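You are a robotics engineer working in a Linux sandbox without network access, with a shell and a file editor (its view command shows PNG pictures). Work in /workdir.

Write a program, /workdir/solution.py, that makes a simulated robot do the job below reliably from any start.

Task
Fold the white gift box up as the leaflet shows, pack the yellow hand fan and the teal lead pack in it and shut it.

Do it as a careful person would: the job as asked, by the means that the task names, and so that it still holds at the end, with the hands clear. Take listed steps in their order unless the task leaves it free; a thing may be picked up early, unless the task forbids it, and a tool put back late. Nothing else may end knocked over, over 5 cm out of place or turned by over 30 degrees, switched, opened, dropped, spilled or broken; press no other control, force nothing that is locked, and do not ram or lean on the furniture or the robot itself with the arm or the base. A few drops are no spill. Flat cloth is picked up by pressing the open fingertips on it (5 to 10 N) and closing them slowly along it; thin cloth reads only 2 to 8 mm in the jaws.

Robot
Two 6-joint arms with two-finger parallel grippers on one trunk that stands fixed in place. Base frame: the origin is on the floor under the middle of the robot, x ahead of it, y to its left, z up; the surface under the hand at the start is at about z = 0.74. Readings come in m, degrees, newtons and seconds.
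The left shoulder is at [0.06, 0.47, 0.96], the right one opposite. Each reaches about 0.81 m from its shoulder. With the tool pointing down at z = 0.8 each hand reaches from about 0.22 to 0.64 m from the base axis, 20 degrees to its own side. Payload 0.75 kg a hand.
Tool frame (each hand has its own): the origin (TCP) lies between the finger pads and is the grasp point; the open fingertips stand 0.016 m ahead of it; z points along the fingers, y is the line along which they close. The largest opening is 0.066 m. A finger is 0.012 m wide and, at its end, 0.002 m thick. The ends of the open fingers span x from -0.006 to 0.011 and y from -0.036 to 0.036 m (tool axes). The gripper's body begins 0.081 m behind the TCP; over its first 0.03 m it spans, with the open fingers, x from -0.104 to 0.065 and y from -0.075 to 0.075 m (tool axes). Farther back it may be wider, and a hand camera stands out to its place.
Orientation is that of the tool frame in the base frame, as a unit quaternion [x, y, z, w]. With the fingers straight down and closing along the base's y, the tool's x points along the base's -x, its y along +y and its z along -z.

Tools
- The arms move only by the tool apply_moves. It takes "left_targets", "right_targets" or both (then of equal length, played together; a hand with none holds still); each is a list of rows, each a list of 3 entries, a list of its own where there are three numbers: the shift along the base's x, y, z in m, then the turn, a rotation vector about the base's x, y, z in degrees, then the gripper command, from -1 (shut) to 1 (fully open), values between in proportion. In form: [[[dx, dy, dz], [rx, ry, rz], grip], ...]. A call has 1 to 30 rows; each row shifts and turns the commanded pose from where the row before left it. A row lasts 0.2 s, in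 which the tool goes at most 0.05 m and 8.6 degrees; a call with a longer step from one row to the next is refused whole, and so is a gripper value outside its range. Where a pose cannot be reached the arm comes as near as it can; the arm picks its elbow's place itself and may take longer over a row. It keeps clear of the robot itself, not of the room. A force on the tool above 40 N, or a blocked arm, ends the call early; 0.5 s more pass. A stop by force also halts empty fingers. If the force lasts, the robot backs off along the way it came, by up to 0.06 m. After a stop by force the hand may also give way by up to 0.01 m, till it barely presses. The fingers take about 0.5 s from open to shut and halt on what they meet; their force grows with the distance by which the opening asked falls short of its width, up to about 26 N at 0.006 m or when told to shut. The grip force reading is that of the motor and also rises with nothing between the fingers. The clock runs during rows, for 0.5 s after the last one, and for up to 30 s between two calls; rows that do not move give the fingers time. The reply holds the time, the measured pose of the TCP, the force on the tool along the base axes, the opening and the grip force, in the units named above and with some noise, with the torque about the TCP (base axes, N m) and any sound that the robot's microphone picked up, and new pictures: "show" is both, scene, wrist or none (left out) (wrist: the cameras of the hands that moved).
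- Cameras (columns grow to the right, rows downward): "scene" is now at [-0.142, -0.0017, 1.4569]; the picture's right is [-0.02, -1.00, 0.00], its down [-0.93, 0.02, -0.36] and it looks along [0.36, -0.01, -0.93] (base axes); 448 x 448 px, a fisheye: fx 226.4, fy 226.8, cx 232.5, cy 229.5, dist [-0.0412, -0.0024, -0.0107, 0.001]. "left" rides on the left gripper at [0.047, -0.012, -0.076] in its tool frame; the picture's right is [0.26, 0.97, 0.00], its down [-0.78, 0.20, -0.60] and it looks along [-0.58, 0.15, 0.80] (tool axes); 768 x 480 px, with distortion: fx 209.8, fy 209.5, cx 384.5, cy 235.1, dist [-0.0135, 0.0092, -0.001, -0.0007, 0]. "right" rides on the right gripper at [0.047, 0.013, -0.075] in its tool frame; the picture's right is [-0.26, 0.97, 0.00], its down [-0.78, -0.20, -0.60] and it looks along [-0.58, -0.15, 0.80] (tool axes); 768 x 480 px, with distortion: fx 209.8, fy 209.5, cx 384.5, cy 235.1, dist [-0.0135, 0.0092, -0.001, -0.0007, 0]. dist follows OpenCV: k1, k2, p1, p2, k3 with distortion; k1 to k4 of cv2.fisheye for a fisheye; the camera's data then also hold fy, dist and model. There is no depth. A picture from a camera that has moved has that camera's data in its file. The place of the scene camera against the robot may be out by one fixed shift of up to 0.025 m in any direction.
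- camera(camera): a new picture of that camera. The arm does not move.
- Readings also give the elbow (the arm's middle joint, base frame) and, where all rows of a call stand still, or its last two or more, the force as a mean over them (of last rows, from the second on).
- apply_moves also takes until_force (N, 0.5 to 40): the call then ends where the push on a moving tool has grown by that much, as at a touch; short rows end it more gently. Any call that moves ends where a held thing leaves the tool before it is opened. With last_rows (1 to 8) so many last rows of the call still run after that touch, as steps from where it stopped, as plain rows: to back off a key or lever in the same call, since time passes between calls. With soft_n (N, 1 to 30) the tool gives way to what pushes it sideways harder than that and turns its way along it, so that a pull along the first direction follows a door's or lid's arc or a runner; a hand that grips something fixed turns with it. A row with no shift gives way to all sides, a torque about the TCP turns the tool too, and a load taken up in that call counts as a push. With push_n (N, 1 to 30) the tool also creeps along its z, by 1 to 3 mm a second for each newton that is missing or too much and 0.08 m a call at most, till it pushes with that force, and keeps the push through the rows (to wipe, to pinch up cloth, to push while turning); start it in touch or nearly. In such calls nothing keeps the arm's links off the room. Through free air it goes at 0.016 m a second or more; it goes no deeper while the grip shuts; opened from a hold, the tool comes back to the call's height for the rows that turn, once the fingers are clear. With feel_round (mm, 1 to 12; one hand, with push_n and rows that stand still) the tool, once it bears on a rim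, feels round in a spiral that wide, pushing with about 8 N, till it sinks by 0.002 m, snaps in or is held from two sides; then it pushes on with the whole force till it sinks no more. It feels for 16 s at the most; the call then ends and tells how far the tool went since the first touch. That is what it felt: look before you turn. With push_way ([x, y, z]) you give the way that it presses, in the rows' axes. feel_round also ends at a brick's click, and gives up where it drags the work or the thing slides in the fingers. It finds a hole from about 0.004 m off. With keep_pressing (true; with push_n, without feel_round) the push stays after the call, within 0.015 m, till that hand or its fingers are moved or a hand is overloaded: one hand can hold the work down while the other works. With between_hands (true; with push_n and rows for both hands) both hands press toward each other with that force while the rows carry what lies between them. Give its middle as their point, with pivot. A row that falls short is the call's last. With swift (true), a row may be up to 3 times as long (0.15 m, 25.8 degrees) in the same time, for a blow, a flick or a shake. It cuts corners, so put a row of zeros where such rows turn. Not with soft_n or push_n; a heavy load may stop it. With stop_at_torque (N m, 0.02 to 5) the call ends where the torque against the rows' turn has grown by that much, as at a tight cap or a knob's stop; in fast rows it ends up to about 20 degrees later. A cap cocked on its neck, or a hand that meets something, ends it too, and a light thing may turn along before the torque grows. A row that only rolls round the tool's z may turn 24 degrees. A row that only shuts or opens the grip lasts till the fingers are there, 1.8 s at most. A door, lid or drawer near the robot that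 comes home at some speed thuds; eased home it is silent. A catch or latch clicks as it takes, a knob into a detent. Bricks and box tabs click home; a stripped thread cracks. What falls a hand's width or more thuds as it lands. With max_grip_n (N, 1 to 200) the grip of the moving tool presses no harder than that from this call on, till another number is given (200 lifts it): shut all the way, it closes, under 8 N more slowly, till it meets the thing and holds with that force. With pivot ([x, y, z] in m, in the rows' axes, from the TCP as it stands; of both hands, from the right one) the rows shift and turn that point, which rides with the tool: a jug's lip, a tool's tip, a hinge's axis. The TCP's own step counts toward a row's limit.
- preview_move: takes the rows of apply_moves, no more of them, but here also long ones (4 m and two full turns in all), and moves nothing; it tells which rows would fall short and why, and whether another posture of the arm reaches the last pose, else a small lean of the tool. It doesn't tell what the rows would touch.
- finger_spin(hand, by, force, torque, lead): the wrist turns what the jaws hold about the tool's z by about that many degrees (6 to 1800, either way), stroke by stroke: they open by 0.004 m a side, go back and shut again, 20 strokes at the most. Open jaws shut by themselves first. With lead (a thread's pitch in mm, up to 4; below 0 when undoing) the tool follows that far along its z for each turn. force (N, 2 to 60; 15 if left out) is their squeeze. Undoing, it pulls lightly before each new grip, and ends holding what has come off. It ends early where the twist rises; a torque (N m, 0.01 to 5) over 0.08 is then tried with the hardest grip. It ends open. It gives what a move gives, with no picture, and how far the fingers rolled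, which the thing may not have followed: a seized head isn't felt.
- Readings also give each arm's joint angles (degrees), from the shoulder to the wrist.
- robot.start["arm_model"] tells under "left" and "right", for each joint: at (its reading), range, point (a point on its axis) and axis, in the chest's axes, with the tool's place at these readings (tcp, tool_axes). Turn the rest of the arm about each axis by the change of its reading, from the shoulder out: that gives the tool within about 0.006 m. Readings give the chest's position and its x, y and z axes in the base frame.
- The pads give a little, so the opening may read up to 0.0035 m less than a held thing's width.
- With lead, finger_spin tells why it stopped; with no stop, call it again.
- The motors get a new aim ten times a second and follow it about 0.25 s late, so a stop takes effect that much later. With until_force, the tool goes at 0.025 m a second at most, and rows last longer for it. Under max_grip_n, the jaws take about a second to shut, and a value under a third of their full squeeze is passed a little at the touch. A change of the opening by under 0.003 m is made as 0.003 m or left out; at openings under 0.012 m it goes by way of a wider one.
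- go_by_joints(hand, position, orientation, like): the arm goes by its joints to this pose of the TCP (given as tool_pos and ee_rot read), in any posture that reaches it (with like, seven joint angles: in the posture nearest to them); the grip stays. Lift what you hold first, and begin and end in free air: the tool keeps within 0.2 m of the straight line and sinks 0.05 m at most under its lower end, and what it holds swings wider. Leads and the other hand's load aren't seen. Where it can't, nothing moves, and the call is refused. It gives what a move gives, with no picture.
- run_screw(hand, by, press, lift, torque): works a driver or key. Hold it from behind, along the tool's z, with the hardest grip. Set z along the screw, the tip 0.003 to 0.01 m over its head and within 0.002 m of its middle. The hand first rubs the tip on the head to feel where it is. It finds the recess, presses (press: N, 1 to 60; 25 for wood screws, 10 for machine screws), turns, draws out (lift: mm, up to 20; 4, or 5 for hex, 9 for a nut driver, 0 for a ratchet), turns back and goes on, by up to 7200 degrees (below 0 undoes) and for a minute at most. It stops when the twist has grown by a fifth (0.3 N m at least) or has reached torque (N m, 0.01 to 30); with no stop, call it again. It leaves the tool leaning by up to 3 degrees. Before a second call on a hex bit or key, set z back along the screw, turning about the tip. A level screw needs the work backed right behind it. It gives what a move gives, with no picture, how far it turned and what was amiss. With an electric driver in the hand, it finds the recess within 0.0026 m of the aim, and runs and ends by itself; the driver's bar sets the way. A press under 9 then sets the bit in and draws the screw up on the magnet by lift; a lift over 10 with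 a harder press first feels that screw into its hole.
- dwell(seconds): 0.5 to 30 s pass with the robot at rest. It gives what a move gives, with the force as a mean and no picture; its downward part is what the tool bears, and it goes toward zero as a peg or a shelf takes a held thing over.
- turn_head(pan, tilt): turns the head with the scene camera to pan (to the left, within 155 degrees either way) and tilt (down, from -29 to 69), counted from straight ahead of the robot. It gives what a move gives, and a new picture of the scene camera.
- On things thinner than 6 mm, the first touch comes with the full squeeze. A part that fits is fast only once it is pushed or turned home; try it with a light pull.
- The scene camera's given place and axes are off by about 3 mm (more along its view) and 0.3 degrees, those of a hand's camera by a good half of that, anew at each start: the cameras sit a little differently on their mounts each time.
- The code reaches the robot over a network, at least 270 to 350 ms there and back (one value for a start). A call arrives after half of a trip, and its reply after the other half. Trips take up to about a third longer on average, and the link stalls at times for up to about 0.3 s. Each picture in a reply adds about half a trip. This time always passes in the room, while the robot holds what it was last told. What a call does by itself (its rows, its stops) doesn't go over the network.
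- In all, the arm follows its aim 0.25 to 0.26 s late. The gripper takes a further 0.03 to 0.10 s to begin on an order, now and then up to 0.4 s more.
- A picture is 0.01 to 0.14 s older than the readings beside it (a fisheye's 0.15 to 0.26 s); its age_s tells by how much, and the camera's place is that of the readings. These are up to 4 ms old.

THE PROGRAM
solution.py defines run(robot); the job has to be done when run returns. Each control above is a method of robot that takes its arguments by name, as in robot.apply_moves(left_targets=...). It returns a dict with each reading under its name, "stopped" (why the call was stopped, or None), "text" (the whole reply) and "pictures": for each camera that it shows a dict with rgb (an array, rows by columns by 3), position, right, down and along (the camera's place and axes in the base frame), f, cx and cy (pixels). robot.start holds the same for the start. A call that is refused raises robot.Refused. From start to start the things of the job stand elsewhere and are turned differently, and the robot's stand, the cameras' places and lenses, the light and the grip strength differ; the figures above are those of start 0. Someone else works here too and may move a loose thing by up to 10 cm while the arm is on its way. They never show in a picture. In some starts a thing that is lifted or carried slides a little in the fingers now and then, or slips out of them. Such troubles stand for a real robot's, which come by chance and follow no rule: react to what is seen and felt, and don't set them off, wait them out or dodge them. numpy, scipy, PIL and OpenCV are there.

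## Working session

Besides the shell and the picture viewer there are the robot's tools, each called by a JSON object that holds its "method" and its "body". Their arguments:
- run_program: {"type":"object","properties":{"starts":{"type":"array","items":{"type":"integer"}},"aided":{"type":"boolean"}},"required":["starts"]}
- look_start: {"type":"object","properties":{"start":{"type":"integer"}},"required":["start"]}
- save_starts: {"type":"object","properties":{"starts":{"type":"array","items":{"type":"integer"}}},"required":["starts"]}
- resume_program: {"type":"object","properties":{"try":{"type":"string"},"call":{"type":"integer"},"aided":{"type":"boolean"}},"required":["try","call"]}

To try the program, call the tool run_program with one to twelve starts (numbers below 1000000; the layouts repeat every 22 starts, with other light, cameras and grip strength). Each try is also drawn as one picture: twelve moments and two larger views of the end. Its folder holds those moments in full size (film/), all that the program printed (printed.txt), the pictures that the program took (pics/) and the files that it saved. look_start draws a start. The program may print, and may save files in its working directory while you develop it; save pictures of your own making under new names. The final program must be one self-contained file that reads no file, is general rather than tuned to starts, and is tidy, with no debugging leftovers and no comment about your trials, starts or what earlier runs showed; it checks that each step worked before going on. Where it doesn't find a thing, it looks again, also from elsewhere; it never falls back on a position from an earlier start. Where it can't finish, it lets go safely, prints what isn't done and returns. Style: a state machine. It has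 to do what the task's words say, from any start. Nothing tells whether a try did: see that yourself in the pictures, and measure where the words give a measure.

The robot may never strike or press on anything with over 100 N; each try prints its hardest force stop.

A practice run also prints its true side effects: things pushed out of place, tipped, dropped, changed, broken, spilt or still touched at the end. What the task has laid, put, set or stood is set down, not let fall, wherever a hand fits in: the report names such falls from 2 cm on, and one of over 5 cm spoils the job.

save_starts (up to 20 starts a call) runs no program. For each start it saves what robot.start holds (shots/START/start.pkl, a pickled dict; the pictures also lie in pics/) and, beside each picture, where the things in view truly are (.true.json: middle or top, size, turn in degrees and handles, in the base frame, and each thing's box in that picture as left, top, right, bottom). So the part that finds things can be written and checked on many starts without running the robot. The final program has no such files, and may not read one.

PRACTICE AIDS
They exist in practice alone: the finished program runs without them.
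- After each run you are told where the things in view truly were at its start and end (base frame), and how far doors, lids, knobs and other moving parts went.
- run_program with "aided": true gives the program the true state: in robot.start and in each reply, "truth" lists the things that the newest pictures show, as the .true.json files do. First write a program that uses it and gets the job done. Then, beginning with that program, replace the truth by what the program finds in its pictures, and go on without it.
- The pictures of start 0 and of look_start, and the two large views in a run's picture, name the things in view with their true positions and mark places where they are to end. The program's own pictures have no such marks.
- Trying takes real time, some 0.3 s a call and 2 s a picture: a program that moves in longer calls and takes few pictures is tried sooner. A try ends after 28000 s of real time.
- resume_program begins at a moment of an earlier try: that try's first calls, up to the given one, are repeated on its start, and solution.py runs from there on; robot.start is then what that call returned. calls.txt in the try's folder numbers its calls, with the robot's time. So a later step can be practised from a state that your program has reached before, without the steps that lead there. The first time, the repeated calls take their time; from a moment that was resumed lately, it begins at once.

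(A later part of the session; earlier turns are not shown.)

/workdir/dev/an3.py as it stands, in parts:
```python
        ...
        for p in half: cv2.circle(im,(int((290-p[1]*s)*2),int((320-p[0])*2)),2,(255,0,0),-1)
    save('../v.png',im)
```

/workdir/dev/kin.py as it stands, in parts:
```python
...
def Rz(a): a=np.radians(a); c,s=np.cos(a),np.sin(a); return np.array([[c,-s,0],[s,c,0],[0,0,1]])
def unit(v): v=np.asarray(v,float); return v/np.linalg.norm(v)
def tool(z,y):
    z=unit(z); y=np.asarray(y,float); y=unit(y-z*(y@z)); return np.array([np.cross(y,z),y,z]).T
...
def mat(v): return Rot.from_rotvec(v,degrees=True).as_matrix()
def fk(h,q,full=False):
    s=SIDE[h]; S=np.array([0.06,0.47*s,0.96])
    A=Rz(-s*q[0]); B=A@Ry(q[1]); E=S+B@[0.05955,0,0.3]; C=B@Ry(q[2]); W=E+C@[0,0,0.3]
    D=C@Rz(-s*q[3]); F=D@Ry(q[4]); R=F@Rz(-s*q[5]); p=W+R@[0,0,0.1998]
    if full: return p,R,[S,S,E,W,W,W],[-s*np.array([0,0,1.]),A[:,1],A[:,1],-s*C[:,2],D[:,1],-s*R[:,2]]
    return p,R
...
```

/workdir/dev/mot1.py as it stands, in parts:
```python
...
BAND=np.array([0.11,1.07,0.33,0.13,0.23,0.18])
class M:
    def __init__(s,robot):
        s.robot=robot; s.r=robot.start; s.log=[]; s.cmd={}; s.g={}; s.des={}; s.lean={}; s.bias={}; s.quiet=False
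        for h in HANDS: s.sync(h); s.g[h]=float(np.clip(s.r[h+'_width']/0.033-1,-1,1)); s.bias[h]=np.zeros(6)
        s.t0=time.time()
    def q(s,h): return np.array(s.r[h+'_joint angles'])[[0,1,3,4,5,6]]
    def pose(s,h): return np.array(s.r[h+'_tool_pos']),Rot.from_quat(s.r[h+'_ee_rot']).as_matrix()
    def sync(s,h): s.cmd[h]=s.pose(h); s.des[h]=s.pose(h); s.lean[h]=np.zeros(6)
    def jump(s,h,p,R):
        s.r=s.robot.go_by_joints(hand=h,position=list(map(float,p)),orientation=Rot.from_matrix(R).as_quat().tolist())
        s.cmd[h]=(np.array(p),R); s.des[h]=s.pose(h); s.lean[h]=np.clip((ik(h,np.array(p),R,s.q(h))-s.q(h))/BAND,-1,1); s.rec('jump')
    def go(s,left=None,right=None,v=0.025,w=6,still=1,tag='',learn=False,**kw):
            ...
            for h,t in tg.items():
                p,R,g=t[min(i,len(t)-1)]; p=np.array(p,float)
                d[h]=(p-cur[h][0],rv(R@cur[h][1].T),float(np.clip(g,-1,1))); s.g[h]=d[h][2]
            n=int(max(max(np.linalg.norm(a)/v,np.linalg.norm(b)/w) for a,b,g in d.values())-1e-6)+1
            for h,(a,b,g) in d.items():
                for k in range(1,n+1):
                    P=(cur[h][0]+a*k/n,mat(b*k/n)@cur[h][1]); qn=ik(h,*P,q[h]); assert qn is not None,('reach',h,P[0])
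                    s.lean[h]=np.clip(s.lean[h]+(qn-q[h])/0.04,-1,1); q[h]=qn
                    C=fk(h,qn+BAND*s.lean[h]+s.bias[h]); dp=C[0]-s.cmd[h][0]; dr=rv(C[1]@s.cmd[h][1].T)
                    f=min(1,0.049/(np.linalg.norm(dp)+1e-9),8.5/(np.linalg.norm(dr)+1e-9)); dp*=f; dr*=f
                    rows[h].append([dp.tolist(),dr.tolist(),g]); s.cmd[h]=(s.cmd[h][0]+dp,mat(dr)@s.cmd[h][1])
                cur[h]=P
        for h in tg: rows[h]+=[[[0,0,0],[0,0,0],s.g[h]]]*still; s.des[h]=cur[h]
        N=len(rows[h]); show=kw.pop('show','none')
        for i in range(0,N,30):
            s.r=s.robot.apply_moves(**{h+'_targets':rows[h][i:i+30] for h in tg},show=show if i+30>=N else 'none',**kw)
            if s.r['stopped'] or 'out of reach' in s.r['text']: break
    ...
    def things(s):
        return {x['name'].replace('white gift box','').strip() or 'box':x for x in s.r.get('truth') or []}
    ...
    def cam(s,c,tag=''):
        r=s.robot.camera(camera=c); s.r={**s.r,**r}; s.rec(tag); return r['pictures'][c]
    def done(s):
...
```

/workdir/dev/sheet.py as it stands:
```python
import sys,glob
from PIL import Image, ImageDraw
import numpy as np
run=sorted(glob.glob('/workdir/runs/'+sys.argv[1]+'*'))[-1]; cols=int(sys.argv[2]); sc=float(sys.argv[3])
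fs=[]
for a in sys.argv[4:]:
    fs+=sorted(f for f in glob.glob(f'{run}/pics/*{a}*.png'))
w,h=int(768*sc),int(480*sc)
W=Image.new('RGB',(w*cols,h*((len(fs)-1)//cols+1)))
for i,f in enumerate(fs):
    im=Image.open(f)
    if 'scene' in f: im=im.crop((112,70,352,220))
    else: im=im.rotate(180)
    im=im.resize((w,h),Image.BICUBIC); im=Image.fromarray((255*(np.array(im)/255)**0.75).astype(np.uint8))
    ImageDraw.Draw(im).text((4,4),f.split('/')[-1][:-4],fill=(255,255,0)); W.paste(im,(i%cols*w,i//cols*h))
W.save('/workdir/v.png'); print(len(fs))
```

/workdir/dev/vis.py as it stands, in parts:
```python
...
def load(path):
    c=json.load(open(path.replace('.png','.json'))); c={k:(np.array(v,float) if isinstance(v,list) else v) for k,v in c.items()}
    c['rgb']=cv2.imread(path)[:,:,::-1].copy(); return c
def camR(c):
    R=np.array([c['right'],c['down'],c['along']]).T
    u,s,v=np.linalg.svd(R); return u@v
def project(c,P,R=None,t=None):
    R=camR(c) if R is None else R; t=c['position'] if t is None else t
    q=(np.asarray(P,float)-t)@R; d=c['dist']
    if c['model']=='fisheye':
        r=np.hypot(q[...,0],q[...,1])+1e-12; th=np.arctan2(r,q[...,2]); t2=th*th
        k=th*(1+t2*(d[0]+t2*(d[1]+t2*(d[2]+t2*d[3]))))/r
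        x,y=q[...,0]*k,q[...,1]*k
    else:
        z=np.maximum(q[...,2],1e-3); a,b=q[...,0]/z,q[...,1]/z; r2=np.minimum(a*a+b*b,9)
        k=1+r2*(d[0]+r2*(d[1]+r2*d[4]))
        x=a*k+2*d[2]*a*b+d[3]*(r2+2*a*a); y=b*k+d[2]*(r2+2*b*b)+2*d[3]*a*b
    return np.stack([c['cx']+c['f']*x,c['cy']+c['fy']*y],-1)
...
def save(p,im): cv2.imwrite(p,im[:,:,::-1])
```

View /workdir/v.png

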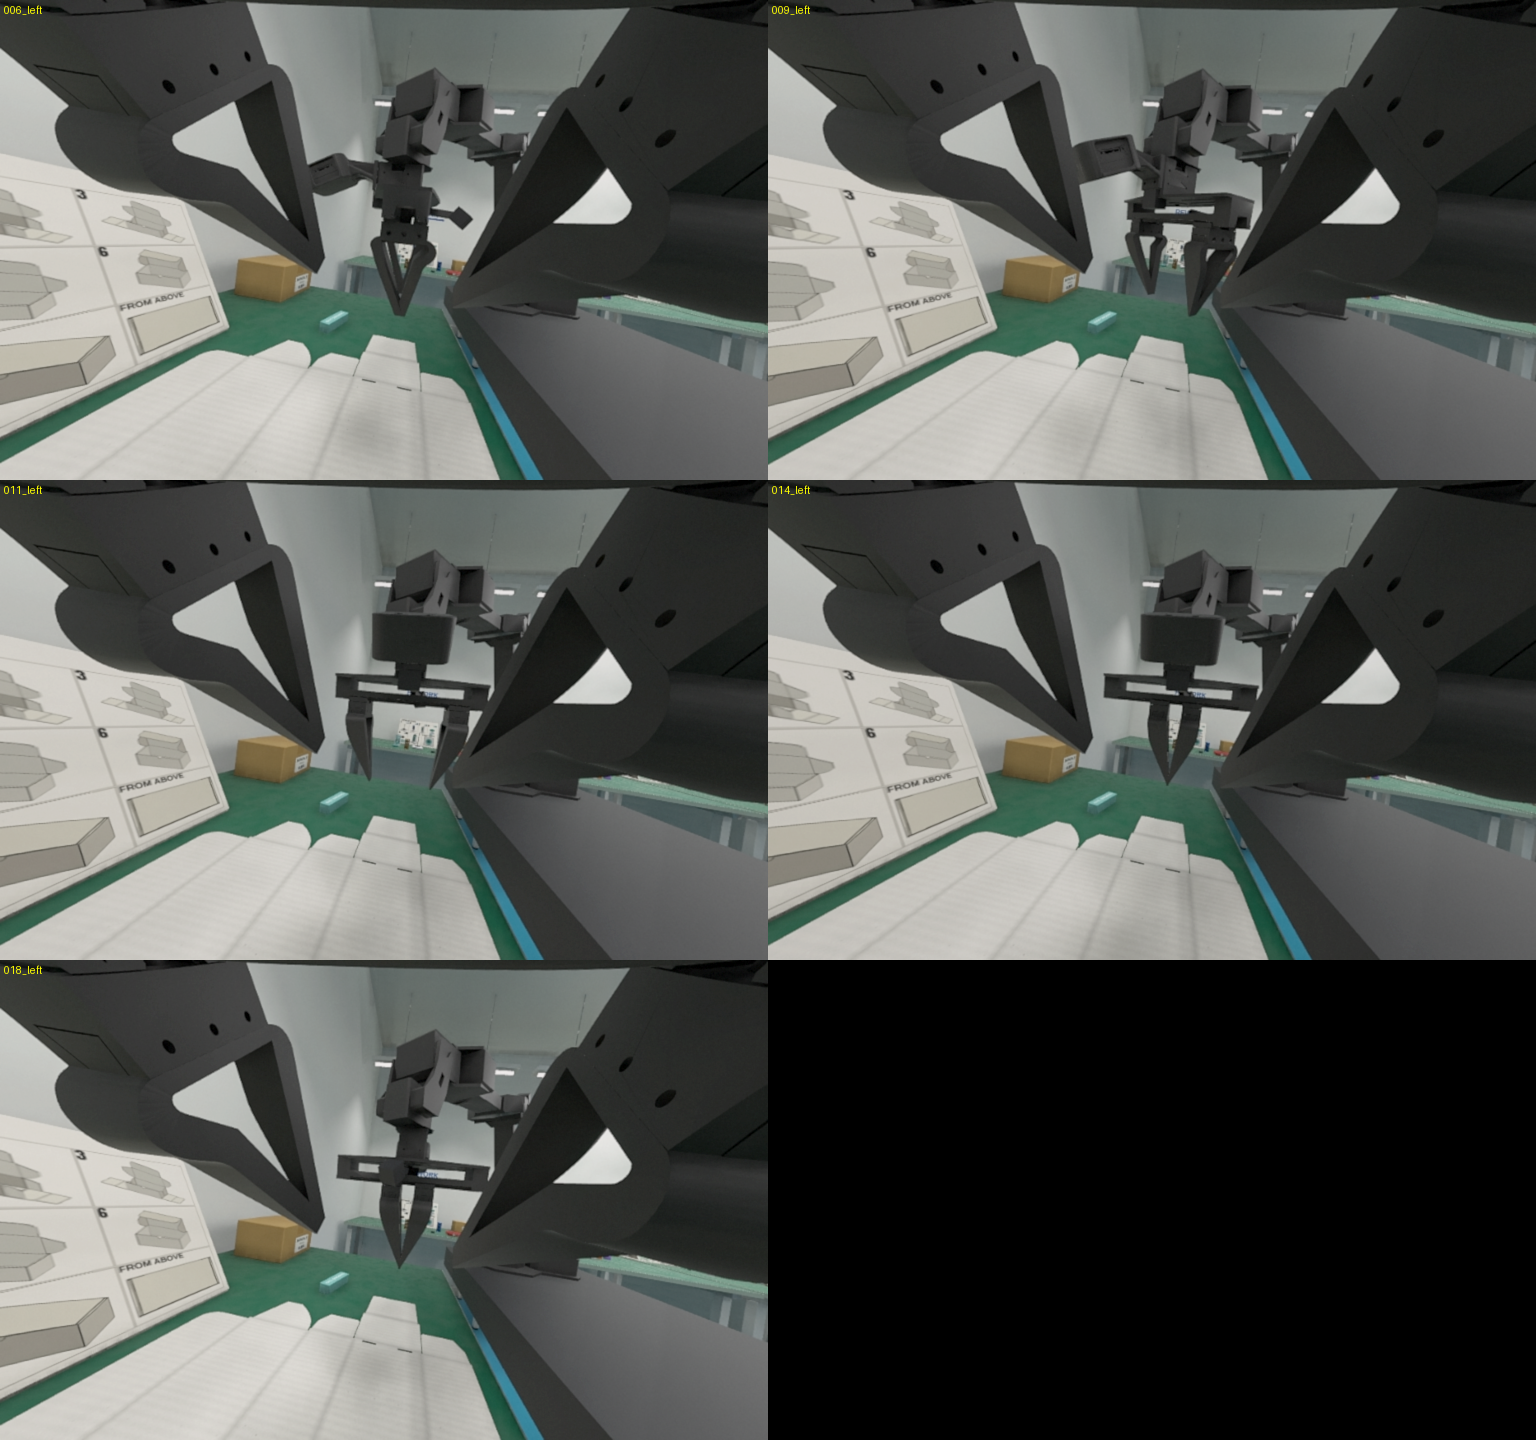

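```bash
cd /workdir/dev; cat > an5.py <<'E'
import pickle
from kin import *
from vis import *
L=[l for l in pickle.load(open('../runs/008_start13/log.pkl','rb')) if l['tag'] in('0','90','-90')]
out=[]
for l,ax,off in((L[0],0,0.036),(L[2],1,0),(L[4],1,0)):
    r=l['r']; c=r['pictures']['left']; p=np.array(r['right_tool_pos']); R=Rot.from_quat(r['right_ee_rot']).as_matrix()
    Z,U=np.meshgrid(np.arange(-0.22,0.06,0.0004),np.arange(-0.13,0.13,0.0005),indexing='ij')
    P=np.zeros(Z.shape+(3,)); P[...,2]=Z; P[...,ax]=U
    Rc=mat([1.6,-4,-3.3])@camR(c); t=c['position']+[-.004,-.002,-.003]
    uv=project(c,P@R.T+p,Rc,t).astype(np.float32)
    im=(255*(cv2.remap(c['rgb'],uv[...,0],uv[...,1],cv2.INTER_CUBIC)/255)**0.6).astype(np.uint8)
    im=cv2.resize(im,(650,700))
    for z in range(-220,60,20): cv2.line(im,(0,int((z+220)*2.5)),(650,int((z+220)*2.5)),(255,255,0) if z else (255,0,0),1); cv2.putText(im,str(z),(2,int((z+220)*2.5)-2),0,.4,(255,0,0))
    for u in range(-120,130,20): cv2.line(im,(int((u+130)*2.5),0),(int((u+130)*2.5),700),(255,255,0) if u else (255,0,0),1); cv2.putText(im,str(u),(int((u+130)*2.5),690),0,.4,(255,0,0))
    out.append(im)
save('../v.png',np.hstack(out))
E
python3 an5.py
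```

```text
(no output)
```

View /workdir/v.png

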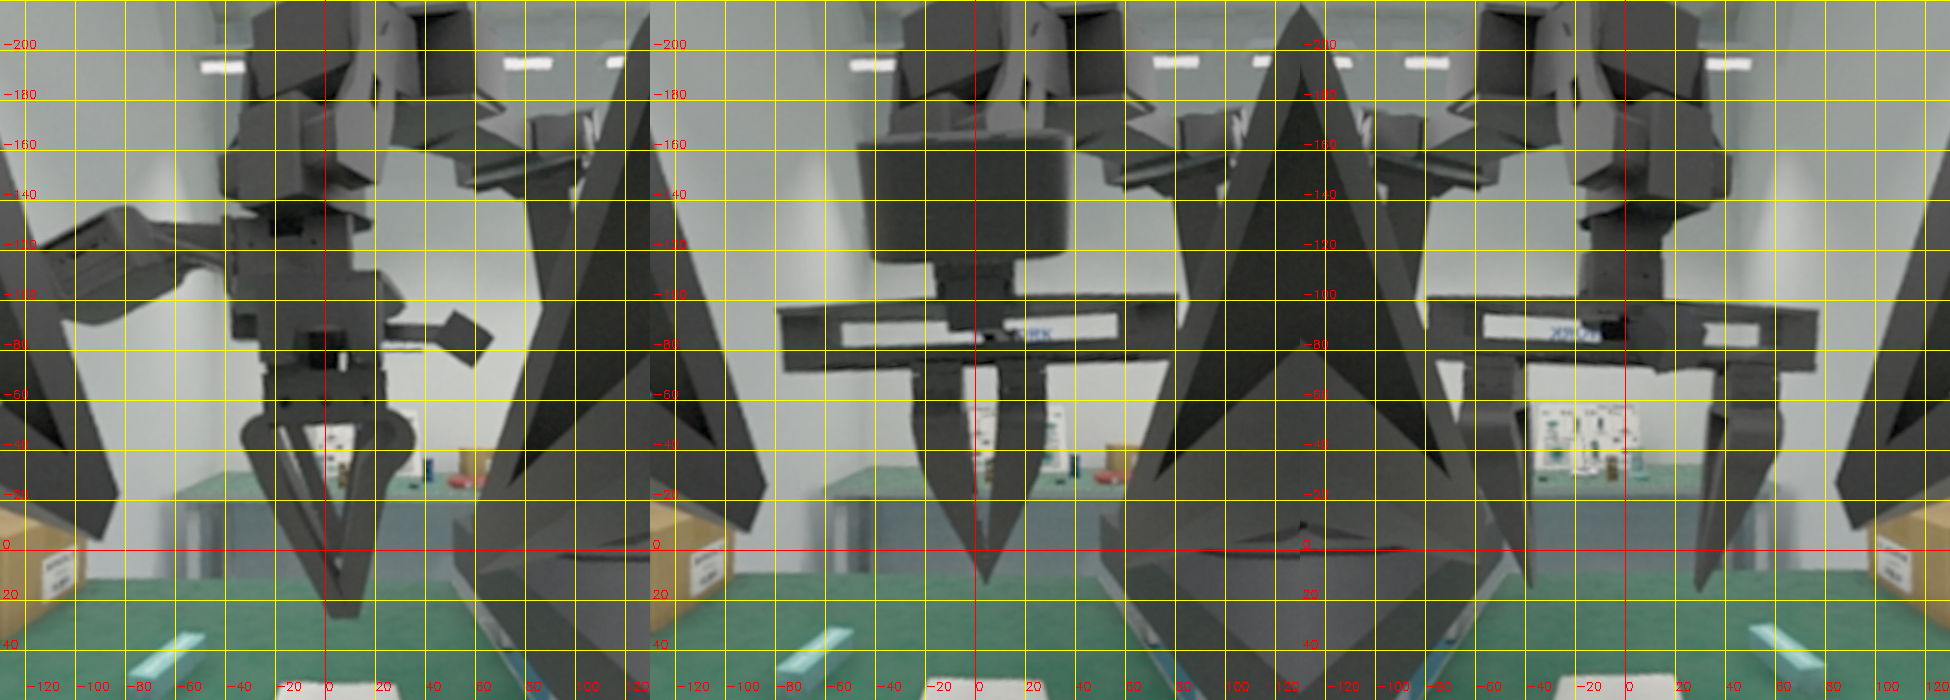

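```bash
cd /workdir/dev; python3 - <<'E'
s=open('mot1.py').read()
s=s.replace("C=fk(h,qn+BAND*s.lean[h]+s.bias[h])","C=fk(h,aim(h,qn,s.lean[h])+s.bias[h])")
s=s.replace("class M:","""def load(h,q):
    p,R,P,A=fk(h,q,True); t=np.zeros(6)
    for x,m,u in zip(((P[1]+P[2])/2,(P[2]+P[3])/2,P[3]+R[:,2]*0.08),(0.8,0.8,0.9),(2,3,6)):
        for j in range(u): t[j]+=A[j]@np.cross(x-P[j],[0,0,-9.8*m])
    return t
def aim(h,q,lean):
    G=load(h,q); b=BAND.copy(); b[1]=0.15+0.14*abs(G[1])
    return q+b*lean-G*[0,0.19,0.13,0.6,0.3,0]
class M:""")
open('mot1.py','w').write(s)
E
cat > e4.py <<'E'
def body(m):
    c=np.array([0.332,-0.047,0.74])
    D=tool([0,0,-1],[0,1,0])
    Rr=tool([0,0.3,-1],[0,1,0])
    m.jump('left',c+[0,0.29,0.2],D); m.jump('right',c+[0,-0.05,0.2],Rr)
    m.go(left=(c+[0,0.285,0.03],D,-1),right=(c+[0,-0.03,0.03],Rr,-1),learn=0.7)
    m.go(left=(c+[0,0.285,0.0165],D,-1),right=(c+[0,-0.03,0.015],Rr,-1),v=0.004)
    m.go(left=(c+[0,0.262,0.0165],D,-1),v=0.004,show='both')
    for y,z in((0.261,0.02),(0.258,0.03),(0.25,0.045),(0.24,0.06),(0.21,0.08),(0.18,0.08),(0.15,0.07),(0.13,0.07),(0.2,0.07),(0.28,0.07)):
        m.go(left=(c+[0,y,z],D,-1),v=0.005,show='wrist' if z in(0.03,0.08) else 'none')
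    m.cam('right')
E
../mk kin.py mot1.py e4.py
```

```text
(no output)
```

{"method": "run_program", "body": {"starts": [13], "aided": true}}

```text
start 13: the program ran to its end; ended at 36 s after 16 calls; force stops 0; side effects: gift box is still touched; picture: runs/009_start13/film.png
truly, at the start (base frame, m): white gift box middle [0.332, -0.047, 0.741], turned -90.0 degrees; yellow hand fan middle [0.507, 0.245, 0.774], turned -12.0 degrees; white gift box inside top [0.336, -0.047, 0.742], turned -90.0 degrees; teal lead pack middle [0.48, -0.331, 0.751], turned 77.0 degrees; white gift box right outer wall middle [0.332, -0.203, 0.741], turned to -0.0 degrees (shut 90.0, open 0.0); white gift box right wall top middle [0.332, -0.243, 0.741], turned to 0.0 degrees (shut 90.0, open 0.0); white gift box right inner wall middle [0.332, -0.282, 0.741], turned to 0.0 degrees (shut 90.0, open 0.0); white gift box right back ear middle [0.421, -0.187, 0.741], turned to 0.0 degrees (shut 90.0, open 0.0); white gift box left front ear middle [0.242, 0.093, 0.741], turned to -0.0 degrees (shut 90.0, open 0.0); white gift box left outer wall middle [0.332, 0.109, 0.741], turned to -0.0 degrees (shut 90.0, open 0.0); white gift box right front ear middle [0.242, -0.187, 0.741], turned to -0.0 degrees (shut 90.0, open 0.0); white gift box left wall top middle [0.332, 0.149, 0.741], turned to 0.0 degrees (shut 90.0, open 0.0); white gift box front wall middle [0.241, -0.047, 0.741], turned to -0.0 degrees (shut 90.0, open 0.0); white gift box left inner wall middle [0.332, 0.188, 0.741], turned to 0.0 degrees (shut 90.0, open 0.0); white gift box right lid wing middle [0.512, -0.185, 0.741], turned to 0.0 degrees (shut 90.0, open 0.0); white gift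 box left back ear middle [0.421, 0.093, 0.741], turned to 0.0 degrees (shut 90.0, open 0.0)
truly, at the end (base frame, m): white gift box middle [0.333, -0.063, 0.741], turned -91.0 degrees; yellow hand fan middle [0.507, 0.245, 0.774], turned -12.0 degrees; white gift box inside top [0.337, -0.063, 0.742], turned -91.0 degrees; teal lead pack middle [0.48, -0.331, 0.751], turned 77.0 degrees; white gift box left inner wall middle [0.337, 0.157, 0.771], turned to 54.5 degrees (shut 90.0, open 0.0); white gift box back wall middle [0.425, -0.064, 0.741], turned to 0.0 degrees (shut 90.0, open 0.0); white gift box front wall middle [0.243, -0.061, 0.741], turned to 0.1 degrees (shut 90.0, open 0.0); white gift box left wall top middle [0.336, 0.133, 0.741], turned to -1.4 degrees (shut 90.0, open 0.0); white gift box right outer wall middle [0.331, -0.219, 0.741], turned to 0.0 degrees (shut 90.0, open 0.0); white gift box left outer wall middle [0.336, 0.093, 0.741], turned to 0.2 degrees (shut 90.0, open 0.0); white gift box right back ear middle [0.421, -0.204, 0.741], turned to 0.2 degrees (shut 90.0, open 0.0); white gift box right front ear middle [0.242, -0.201, 0.741], turned to 0.2 degrees (shut 90.0, open 0.0); white gift box left back ear middle [0.425, 0.076, 0.741], turned to 0.3 degrees (shut 90.0, open 0.0); white gift box lid middle [0.514, -0.065, 0.741], turned to -0.0 degrees (shut 90.0, open 0.0); white gift box left front ear middle [0.246, 0.078, 0.741], turned to 0.3 degrees (shut 90.0, open 0.0); white gift box right wall top middle [0.331, -0.259, 0.741], turned to -0.0 degrees (shut 90.0, open 0.0)
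truly, parts that move: white gift box right outer wall turns from 90 (shut) to 0 (open) degrees: -0 at the start, -0 to 0.1 on the way, 0 at the end; white gift box right wall top turns from 90 (shut) to 0 (open) degrees: 0 at the start, 0 to 0 on the way, -0 at the end; white gift box right inner wall turns from 90 (shut) to 0 (open) degrees: 0 at the start, 0 to 0 on the way, 0 at the end; white gift box right back ear turns from 90 (shut) to 0 (open) degrees: 0 at the start, 0 to 0.2 on the way, 0.2 at the end; white gift box left front ear turns from 90 (shut) to 0 (open) degrees: -0 at the start, -0 to 0.3 on the way, 0.3 at the end; white gift box left outer wall turns from 90 (shut) to 0 (open) degrees: -0 at the start, -0.1 to 5.6 on the way, 0.2 at the end; white gift box right front ear turns from 90 (shut) to 0 (open) degrees: -0 at the start, -0 to 0.2 on the way, 0.2 at the end; white gift box left wall top turns from 90 (shut) to 0 (open) degrees: 0 at the start, -2.6 to 8.5 on the way, -1.4 at the end
   T ([0.332, -0.047, 0.741], -90.0, 0) 
 l t 6.1 p [332.9 238.3 770.6] err [0.9 0.3 0.6] dq [-0.2 -0.  -0.2  0.2  0.3 -0.2] F [ 2 -1  4] w 0.0
 r t 6.1 p [331.9 -76.8 770.6] err [-0.1  0.2  0.6] dq [ 0.1 -0.  -0.1 -0.3  0.2  0.3] F [-3 -5  3] w 0.0
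 l t 7.9 p [331.9 237.3 757.2] err [-0.1 -0.7  0.7] dq [ 0.1 -0.1  0.1  0.  -0.1 -0.2] F [2 0 7] w 0.0
 r t 7.9 p [333.1 -73.8 759.7] err [1.1 3.2 4.7] dq [ 0.1 -0.5 -0.1  0.3 -0.2 -0.5] F [-3 -4  8] w 0.0
 l t 10.2 p [333.8 230.7 757. ] err [ 1.8 15.7  0.5] dq [-1.6 -0.3  0.6 -1.2  1.6 -0.3] F [-8 24 18] w 0.0
   T ([0.332, -0.05, 0.741], -90.0, 0) 
 l t 11.7 p [333.9 230.1 757. ] err [ 1.9 16.1 -3. ] dq [-1.7  0.1  0.7 -1.2  1.  -0.2] F [-2 17 -3] w 0.0
 l t 13.4 p [334.  229.3 762.3] err [ 2.  18.3 -7.7] dq [-1.9  0.8  0.8 -1.2  0.6 -0.1] F [ 1 18 -5] w 0.0
   T ([0.333, -0.05, 0.741], -90.0, 0) liw=3 lwt=2
 l t 15.5 p [333.9 225.2 779.1] err [ 1.9 22.2 -5.9] dq [-2.2  0.3  1.1 -1.3  1.2 -0.4] F [-3 25  1] w 0.0
   T ([0.333, -0.05, 0.741], -90.0, 0) liw=12 lwt=5
 l t 17.5 p [336.1 206.  802.3] err [ 4.1 13.   2.3] dq [-1.4 -0.7  0.7 -1.   1.1  0.9] F [-4 17  6] w 0.0
   T ([0.333, -0.057, 0.741], -91.0, 0) liw=35 lwt=4
 l t 20.1 p [336.7 163.9 828. ] err [4.7 0.9 8. ] dq [-0.3 -0.9 -0.3 -0.9  0.4 -0.2] F [-6 10 15] w 0.0
   T ([0.333, -0.063, 0.741], -91.0, 0) liw=75 lwt=-1
 l t 22.6 p [336.5 128.5 829. ] err [ 4.5 -4.5  9. ] dq [ 0.1 -0.8 -0.7 -0.6 -0.1  0.1] F [-4  5 10] w 0.0
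   T ([0.333, -0.063, 0.741], -91.0, 0) liw=103
 l t 25.2 p [332.5 104.1 809.7] err [ 0.5  1.1 -0.3] dq [-0.1  0.   0.1 -0.3  0.   0. ] F [-4  6  2] w 0.0
   T ([0.333, -0.063, 0.741], -91.0, 0) liw=121 lwt=8
 l t 27.0 p [332.8  84.7 809.1] err [ 0.8  1.7 -0.9] dq [-0.1 -0.1  0.4 -0.3 -0.4 -0.2] F [-6  8  1] w 0.0
   T ([0.333, -0.063, 0.741], -91.0, 0) liw=131 low=6 lwt=8
 l t 31.0 p [333.9 141.9 830.7] err [  1.9 -11.1  20.7] dq [ 0.5 -2.5 -0.5  0.7 -0.1 -0.5] F [-1 -6 16] w 0.0
   T ([0.333, -0.063, 0.741], -91.0, 0) liw=94 lwt=-3
 l t 35.2 p [334.2 232.7 810.7] err [ 2.2 -0.3  0.7] dq [-0.3  0.  -0.1  0.1 -0.2 -0.8] F [ 6 -7 -4] w 0.0
   T ([0.333, -0.063, 0.741], -91.0, 0) liw=54 lwt=-1
real 67.86387729644775
```

```bash
cd /workdir/dev; cat > e6.py <<'E'
def T(tip,R,g=-1): return (np.array(tip)-R[:,2]*0.016,R,g)
def frame(m):
    t=m.things()['box']; return np.array(t['centre'][:2]+[0.74]),Rz(t['yaw']+90)
def hold(m,x,y,tilt=25):
    c,B=frame(m); p=c+B@[x,y,0]; d=unit((p-[0.06,-0.47,0])*[1,1,0])
    R=tool(d*np.sin(np.radians(tilt))-[0,0,np.cos(np.radians(tilt))],d)
    if R[1,1]<0: R=R@Rz(180)
    q=m.des['right']
    m.go(right=[(q[0]+[0,0,0.03],q[1],-1),T(p+[0,0,0.03],R)]); m.go(right=T(p+[0,0,-0.003],R),v=0.008)
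def fold(m,x,y0,L,angs,tilt=35):
    c,B=frame(m); R=B@tool([0,-np.sin(np.radians(tilt)),-np.cos(np.radians(tilt))],[0,1,0])
    P=lambda y,z:T(c+B@[x,y0+y,z],R)
    A=lambda a,r:P(r*np.cos(np.radians(a))+0.002*np.sin(np.radians(a)),r*np.sin(np.radians(a)))
    q=m.des['left']
    m.go(left=[(q[0]*[1,1,0]+[0,0,0.86],q[1],-1),P(L+0.012,0.10),P(L+0.012,0.012)],learn=0.7)
    m.go(left=[P(L+0.012,0.0005),P(L-0.005,0.0005)],v=0.004)
    m.go(left=[A(a,L-0.005) for a in(5,10,20,30,40)],v=0.004)
    last=40
    for a in angs:
        m.go(left=[A(b,L-0.012) for b in range(last,a+1,10)],v=0.01); last=max(a-70,10)
        m.go(left=[A(b,L-0.012) for b in range(a,last-1,-10)],v=0.01)
    m.go(left=[A(last,L+0.03),P(L+0.03,0.1)],show='wrist')
def body(m):
    c=np.array([0.332,-0.047,0.74]); D=tool([0,0,-1],[0,1,0]); m.quiet=False
    m.jump('left',c+[0,0.29,0.2],D); m.jump('right',c+[0,-0.05,0.2],tool([0,0.3,-1],[0,1,0]))
    m.go(right=(c+[0,-0.05,0.1],tool([0,0.3,-1],[0,1,0]),-1),left=(c+[0,0.29,0.19],D,-1),show='both')
    hold(m,0.09,0.03)
    fold(m,0.085,0.116,0.048,(60,90,110,130,150))
    hold(m,0.16,0.02,35)
    fold(m,0.19,0.11,0.0655,(60,90,110,130,150))
    m.cam('scene')
E
../mk kin.py mot1.py e6.py
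```

```text
(no output)
```

{"method": "run_program", "body": {"starts": [13], "aided": true}}

```text
start 13: the program ran to its end; ended at 93 s after 36 calls; force stops 2, the hardest at 40 N; side effects: none; picture: runs/010_start13/film.png
truly, at the start (base frame, m): white gift box middle [0.332, -0.047, 0.741], turned -90.0 degrees; yellow hand fan middle [0.507, 0.245, 0.774], turned -12.0 degrees; white gift box inside top [0.336, -0.047, 0.742], turned -90.0 degrees; teal lead pack middle [0.48, -0.331, 0.751], turned 77.0 degrees; white gift box right outer wall middle [0.332, -0.203, 0.741], turned to -0.0 degrees (shut 90.0, open 0.0); white gift box right wall top middle [0.332, -0.243, 0.741], turned to 0.0 degrees (shut 90.0, open 0.0); white gift box right inner wall middle [0.332, -0.282, 0.741], turned to 0.0 degrees (shut 90.0, open 0.0); white gift box right back ear middle [0.421, -0.187, 0.741], turned to 0.0 degrees (shut 90.0, open 0.0); white gift box left front ear middle [0.242, 0.093, 0.741], turned to -0.0 degrees (shut 90.0, open 0.0); white gift box left outer wall middle [0.332, 0.109, 0.741], turned to -0.0 degrees (shut 90.0, open 0.0); white gift box right front ear middle [0.242, -0.187, 0.741], turned to -0.0 degrees (shut 90.0, open 0.0); white gift box left wall top middle [0.332, 0.149, 0.741], turned to 0.0 degrees (shut 90.0, open 0.0); white gift box front wall middle [0.241, -0.047, 0.741], turned to -0.0 degrees (shut 90.0, open 0.0); white gift box left inner wall middle [0.332, 0.188, 0.741], turned to 0.0 degrees (shut 90.0, open 0.0); white gift box right lid wing middle [0.512, -0.185, 0.741], turned to 0.0 degrees (shut 90.0, open 0.0); white gift box left back ear middle [0.421, 0.093, 0.741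], turned to 0.0 degrees (shut 90.0, open 0.0)
truly, at the end (base frame, m): white gift box middle [0.331, -0.048, 0.741], turned -90.0 degrees; yellow hand fan middle [0.509, 0.242, 0.774], turned -14.0 degrees; white gift box inside top [0.335, -0.048, 0.742], turned -90.0 degrees; teal lead pack middle [0.48, -0.331, 0.751], turned 77.0 degrees; white gift box lid middle [0.512, -0.049, 0.741], turned to -0.0 degrees (shut 90.0, open 0.0); white gift box back wall middle [0.422, -0.048, 0.741], turned to 0.0 degrees (shut 90.0, open 0.0); white gift box tuck flap middle [0.599, -0.049, 0.741], turned to 0.0 degrees (shut 90.0, open 0.0); white gift box left lid wing middle [0.512, 0.09, 0.741], turned to -0.0 degrees (shut 90.0, open 0.0); white gift box left back ear middle [0.421, 0.091, 0.741], turned to 0.0 degrees (shut 90.0, open 0.0); white gift box right lid wing middle [0.512, -0.187, 0.741], turned to 0.0 degrees (shut 90.0, open 0.0); white gift box right back ear middle [0.42, -0.188, 0.741], turned to 0.1 degrees (shut 90.0, open 0.0); white gift box left outer wall middle [0.332, 0.108, 0.741], turned to -0.0 degrees (shut 90.0, open 0.0); white gift box left inner wall middle [0.332, 0.187, 0.741], turned to 0.0 degrees (shut 90.0, open 0.0); white gift box right outer wall middle [0.331, -0.204, 0.741], turned to 0.0 degrees (shut 90.0, open 0.0); white gift box front wall middle [0.24, -0.048, 0.741], turned to 0.0 degrees (shut 90.0, open 0.0); gift box leaflet middle [0.762, -0.01, 0.873], turned -90.0 degrees
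truly, parts that move: white gift box right outer wall turns from 90 (shut) to 0 (open) degrees: -0 at the start, -0 to -0 on the way, 0 at the end; white gift box right wall top turns from 90 (shut) to 0 (open) degrees: 0 at the start, 0 to 0 on the way, 0 at the end; white gift box right inner wall turns from 90 (shut) to 0 (open) degrees: 0 at the start, 0 to 0 on the way, 0 at the end; white gift box right back ear turns from 90 (shut) to 0 (open) degrees: 0 at the start, 0 to 0.1 on the way, 0.1 at the end; white gift box left front ear turns from 90 (shut) to 0 (open) degrees: -0 at the start, -0 to -0 on the way, 0 at the end; white gift box left outer wall turns from 90 (shut) to 0 (open) degrees: -0 at the start, -0 to -0 on the way, -0 at the end; white gift box right front ear turns from 90 (shut) to 0 (open) degrees: -0 at the start, -0 to -0 on the way, -0 at the end; white gift box left wall top turns from 90 (shut) to 0 (open) degrees: 0 at the start, 0 to 0 on the way, 0 at the end
 2 -1  3] w 0.0
 l t 38.3 p [418.8  63.4 772.4] err [ 1.8  5.8 -8.3] dq [-0.6  0.8  0.3  0.7 -0.1 -2. ] F [-6  5  3] w 0.0
 l t 41.0 p [420.3 102.4 780. ] err [ 3.3  3.5 -4.3] dq [-0.4  0.5  0.   0.4 -0.5 -1.5] F [ 7 -6 -4] w 0.0
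 l t 44.1 p [418.9  55.4 763. ] err [ 1.9  6.4 -8.1] dq [-0.6  0.7  0.4  0.5 -0.3 -1.7] F [-6  6  4] w 0.0
 l t 46.7 p [421.4  91.8 784.4] err [ 4.4  4.4 -4.2] dq [-0.7  0.6 -0.1  0.5 -0.3 -1.8] F [ 7 -5 -6] w 0.0
 l t 48.8 p [422.6 159.7 849.6] err [ 5.6  2.5 -3.5] dq [-0.6  0.9 -0.6  0.4 -0.1 -1.6] F [ 8 -4 -4] w 0.0
 r t 51.0 p [490.2 -28.6 799.9] err [ 3.6  3.  16.8] dq [-0.1 -1.4 -0.3  0.4  0.5 -0.6] F [-5 -4  4] w 0.0
 r t 53.0 p [490.  -29.4 767.3] err [ 3.4  2.2 17.2] dq [-0.1 -1.8  0.3  0.5  0.1 -0.7] F [-4 -4  3] w 0.0
 l t 56.1 p [523.6 155.8 759.9] err [ 0.6  4.1 -5.2] dq [-0.5  0.6  0.2  0.8 -0.2 -1.7] F [-11   5   7] w 0.0
STOP stopped in row 9 (left hand): the force on the tool passed its limit at 40 N (the readings are from after the stop); the commanded pose is now the measured one []
 l t 58.6 p [530.9 148.5 759.6] err [ 7.9 13.8  6. ] dq [-1.8 -0.9  0.6  0.2  0.5 -1.3] F [ 1 -1  0] w 0.0
 l t 62.9 p [524.8 122.9 793.3] err [1.8 1.1 1.3] dq [-0.1 -0.1 -0.3 -0.5  0.1 -0. ] F [-1  2 -5] w 0.0
   T ([0.331, -0.048, 0.741], -90.0, 0) 
 l t 64.5 p [523.3 103.8 798.2] err [ 0.3  1.1 -1.2] dq [ 0.1  0.   0.  -0.6 -0.2  0.3] F [-10   6   2] w 0.0
 l t 66.8 p [522.8 127.3 762.3] err [-0.2  0.1 -0.1] dq [ 0.2 -0.3  0.4 -0.5 -0.6 -0. ] F [ 2 -2  2] w 0.0
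 l t 69.6 p [523.8  77.8 804.7] err [ 0.8  1.6 -1.9] dq [-0.1  0.   0.3 -0.4 -0.4 -0.1] F [-11   7   1] w 0.0
 l t 72.3 p [523.6 125.8 771.7] err [0.6 0.7 0.3] dq [-0.  -0.2  0.2 -0.1 -0.3 -0.3] F [ 3 -2  3] w 0.0
 l t 75.3 p [524.2  59.8 801.4] err [ 1.2  2.  -2. ] dq [-0.1  0.1  0.1 -0.2 -0.3 -0.3] F [-12   8   1] w 0.0
 l t 78.1 p [523.9 117.  787.5] err [0.9 0.6 0. ] dq [ 0.  -0.1  0.  -0.2 -0.3 -0.3] F [2 0 2] w 0.0
 l t 81.2 p [523.3  43.5 791. ] err [ 0.3  2.2 -3.1] dq [-0.1  0.1  0.  -0.8 -0.   0.2] F [-12   9   3] w 0.0
 l t 83.8 p [525.7 102.5 802.5] err [ 2.7 -0.2  3.1] dq [-0.  -0.2 -0.2 -0.1 -0.3 -0.1] F [12 -6 -4] w 0.0
 l t 86.9 p [523.6  30.4 776.8] err [ 0.6  1.6 -3.1] dq [ 0.   0.1  0.1 -0.4 -0.3 -0.5] F [-12   9   3] w 0.0
 l t 89.5 p [525.6  84.8 808.4] err [ 2.6 -0.6  2.6] dq [ 0.1 -0.2 -0.3 -0.6 -0.4  0.2] F [12 -7 -4] w 0.0
 l t 91.8 p [526.9 168.9 855.9] err [ 3.9 -0.8  2.8] dq [-0.1  0.3 -1.2 -0.5  0.5  0.4] F [10 -6 -4] w 0.0
real 77.9430603981018
```

```bash
cd /workdir; cut -c1-150 runs/010*/printed.txt | sed 's/dq \[[^]]*\]//' | head -50
```

```text
   T ([0.332, -0.047, 0.741], -90.0, 0) 
 l t 5.5 p [332.5 242.6 931.2] err [ 0.5 -0.4  1.2]  F [ 7 -6  1] w 0.0
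 r t 5.5 p [332.5 -96.7 841.1] err [0.5 0.3 1.1]  F [1 0 3] w 0.0
 r t 8.8 p [418.3 -22.3 784.2] err [ 0.5 -0.  -0.3]  F [-5 -6  3] w 0.0
 r t 10.8 p [419.2 -20.2 761.2] err [1.4 2.1 9.7]  F [ -8 -11  13] w 0.0
   T ([0.332, -0.046, 0.741], -90.0, 0) 
 l t 14.6 p [422.8 130.6 786.4] err [ 5.8 -8.6 21.3]  F [-12   4  26] w 0.0
   T ([0.333, -0.045, 0.741], -90.0, 0) 
STOP stopped in row 3 (left hand): the force on the tool passed its limit at 40 N (the readings are from after the stop); the commanded pose is now th
 l t 15.9 p [422.5 127.8 787.2] err [ 5.5  5.6 33.6]  F [-5  0  7] w 0.0
 l t 20.0 p [420.5 116.  782.5] err [3.5 2.6 1.8]  F [-3  2 -2] w 0.0
 l t 21.7 p [420.2 102.5 784.4] err [3.2 3.6 0.1]  F [-2  2 -2] w 0.0
 l t 23.9 p [419.3 118.1 760.8] err [2.3 3.1 1.4]  F [-1  1 11] w 0.0
 l t 26.8 p [419.7  86.3 782.2] err [ 2.7  5.1 -6.9]  F [-8  6  2] w 0.0
 l t 29.4 p [419.1 117.7 761.3] err [ 2.1  4.  -4.1]  F [2 0 4] w 0.0
 l t 32.5 p [419.5  74.6 779.4] err [ 2.5  5.9 -7.5]  F [-7  5  3] w 0.0
 l t 35.2 p [418.8 112.9 770.8] err [ 1.8  4.9 -5.4]  F [ 2 -1  3] w 0.0
 l t 38.3 p [418.8  63.4 772.4] err [ 1.8  5.8 -8.3]  F [-6  5  3] w 0.0
 l t 41.0 p [420.3 102.4 780. ] err [ 3.3  3.5 -4.3]  F [ 7 -6 -4] w 0.0
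 l t 44.1 p [418.9  55.4 763. ] err [ 1.9  6.4 -8.1]  F [-6  6  4] w 0.0
 l t 46.7 p [421.4  91.8 784.4] err [ 4.4  4.4 -4.2]  F [ 7 -5 -6] w 0.0
 l t 48.8 p [422.6 159.7 849.6] err [ 5.6  2.5 -3.5]  F [ 8 -4 -4] w 0.0
 r t 51.0 p [490.2 -28.6 799.9] err [ 3.6  3.  16.8]  F [-5 -4  4] w 0.0
 r t 53.0 p [490.  -29.4 767.3] err [ 3.4  2.2 17.2]  F [-4 -4  3] w 0.0
 l t 56.1 p [523.6 155.8 759.9] err [ 0.6  4.1 -5.2]  F [-11   5   7] w 0.0
STOP stopped in row 9 (left hand): the force on the tool passed its limit at 40 N (the readings are from after the stop); the commanded pose is now th
 l t 58.6 p [530.9 148.5 759.6] err [ 7.9 13.8  6. ]  F [ 1 -1  0] w 0.0
 l t 62.9 p [524.8 122.9 793.3] err [1.8 1.1 1.3]  F [-1  2 -5] w 0.0
   T ([0.331, -0.048, 0.741], -90.0, 0) 
 l t 64.5 p [523.3 103.8 798.2] err [ 0.3  1.1 -1.2]  F [-10   6   2] w 0.0
 l t 66.8 p [522.8 127.3 762.3] err [-0.2  0.1 -0.1]  F [ 2 -2  2] w 0.0
 l t 69.6 p [523.8  77.8 804.7] err [ 0.8  1.6 -1.9]  F [-11   7   1] w 0.0
 l t 72.3 p [523.6 125.8 771.7] err [0.6 0.7 0.3]  F [ 3 -2  3] w 0.0
 l t 75.3 p [524.2  59.8 801.4] err [ 1.2  2.  -2. ]  F [-12   8   1] w 0.0
 l t 78.1 p [523.9 117.  787.5] err [0.9 0.6 0. ]  F [2 0 2] w 0.0
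 l t 81.2 p [523.3  43.5 791. ] err [ 0.3  2.2 -3.1]  F [-12   9   3] w 0.0
 l t 83.8 p [525.7 102.5 802.5] err [ 2.7 -0.2  3.1]  F [12 -6 -4] w 0.0
 l t 86.9 p [523.6  30.4 776.8] err [ 0.6  1.6 -3.1]  F [-12   9   3] w 0.0
 l t 89.5 p [525.6  84.8 808.4] err [ 2.6 -0.6  2.6]  F [12 -7 -4] w 0.0
 l t 91.8 p [526.9 168.9 855.9] err [ 3.9 -0.8  2.8]  F [10 -6 -4] w 0.0
real 77.9430603981018
```

```bash
cd /workdir
cd dev; cat > e6.py <<'E'
def T(tip,R,g=-1): return (np.array(tip)-R[:,2]*0.016,R,g)
def frame(m):
    t=m.things()['box']; return np.array(t['centre'][:2]+[0.74]),Rz(t['yaw']+90)
def tipz(m,h): p,R=m.pose(h); return p[2]+R[2,2]*0.016
def hold(m,x,y,tilt=25):
    c,B=frame(m); p=c+B@[x,y,0]; d=unit((p-[0.06,-0.47,0])*[1,1,0])
    R=tool(d*np.sin(np.radians(tilt))-[0,0,np.cos(np.radians(tilt))],[0,1,0])
    q=m.des['right']
    m.go(right=[(q[0]+[0,0,0.03],q[1],-1),T(p+[0,0,0.02],R)]); m.go(right=T(p+[0,0,-0.002],R),v=0.008)
def fold(m,x,y0,L,angs,tilt=0):
    c,B=frame(m); R=B@tool([0,-np.sin(np.radians(tilt)),-np.cos(np.radians(tilt))],[0,1,0])
    P=lambda y,z:T(c+B@[x,y0+y,z],R)
    A=lambda a,r:P(r*np.cos(np.radians(a))+0.002*np.sin(np.radians(a)),r*np.sin(np.radians(a)))
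    q=m.des['left']
    m.go(left=[(q[0]*[1,1,0]+[0,0,0.86],q[1],-1),P(L+0.012,0.10),P(L+0.012,0.012)],learn=0.7)
    m.go(left=[P(L+0.012,-0.001)],v=0.004); c[2]=tipz(m,'left')
    m.go(left=[P(L+0.012,-0.0005),P(L-0.012,-0.0005)],v=0.004)
    m.go(left=[A(a,L-0.012) for a in(5,10,20,30,40,50,60)],v=0.004)
    last=60; m.quiet=True
    for a in angs:
        m.go(left=[A(b,L-0.012) for b in range(last,a+1,10)],v=0.01); last=max(a-80,20)
        m.go(left=[A(b,L-0.012) for b in range(a,last-1,-10)],v=0.01,still=4)
    m.quiet=False
    m.go(left=[A(last,L+0.03),P(L+0.03,0.1)],show='wrist')
def body(m):
    c,B=frame(m); D=tool([0,0,-1],[0,1,0]); m.quiet=False
    m.jump('left',c+[0,0.25,0.2],D); m.jump('right',c+[0,-0.1,0.2],tool([0,0.3,-1],[0,1,0]))
    m.go(right=(c+[0,-0.05,0.1],tool([0,0.3,-1],[0,1,0]),-1),left=(c+[0,0.25,0.19],D,-1),show='both')
    hold(m,0.09,-0.01,35)
    fold(m,0.085,0.116,0.048,(70,90,110,130,150))
    hold(m,0.14,-0.02,45)
    fold(m,0.19,0.11,0.0655,(70,90,110,130,150))
    m.cam('scene')
E
../mk kin.py mot1.py e6.py
```

```text
(no output)
```

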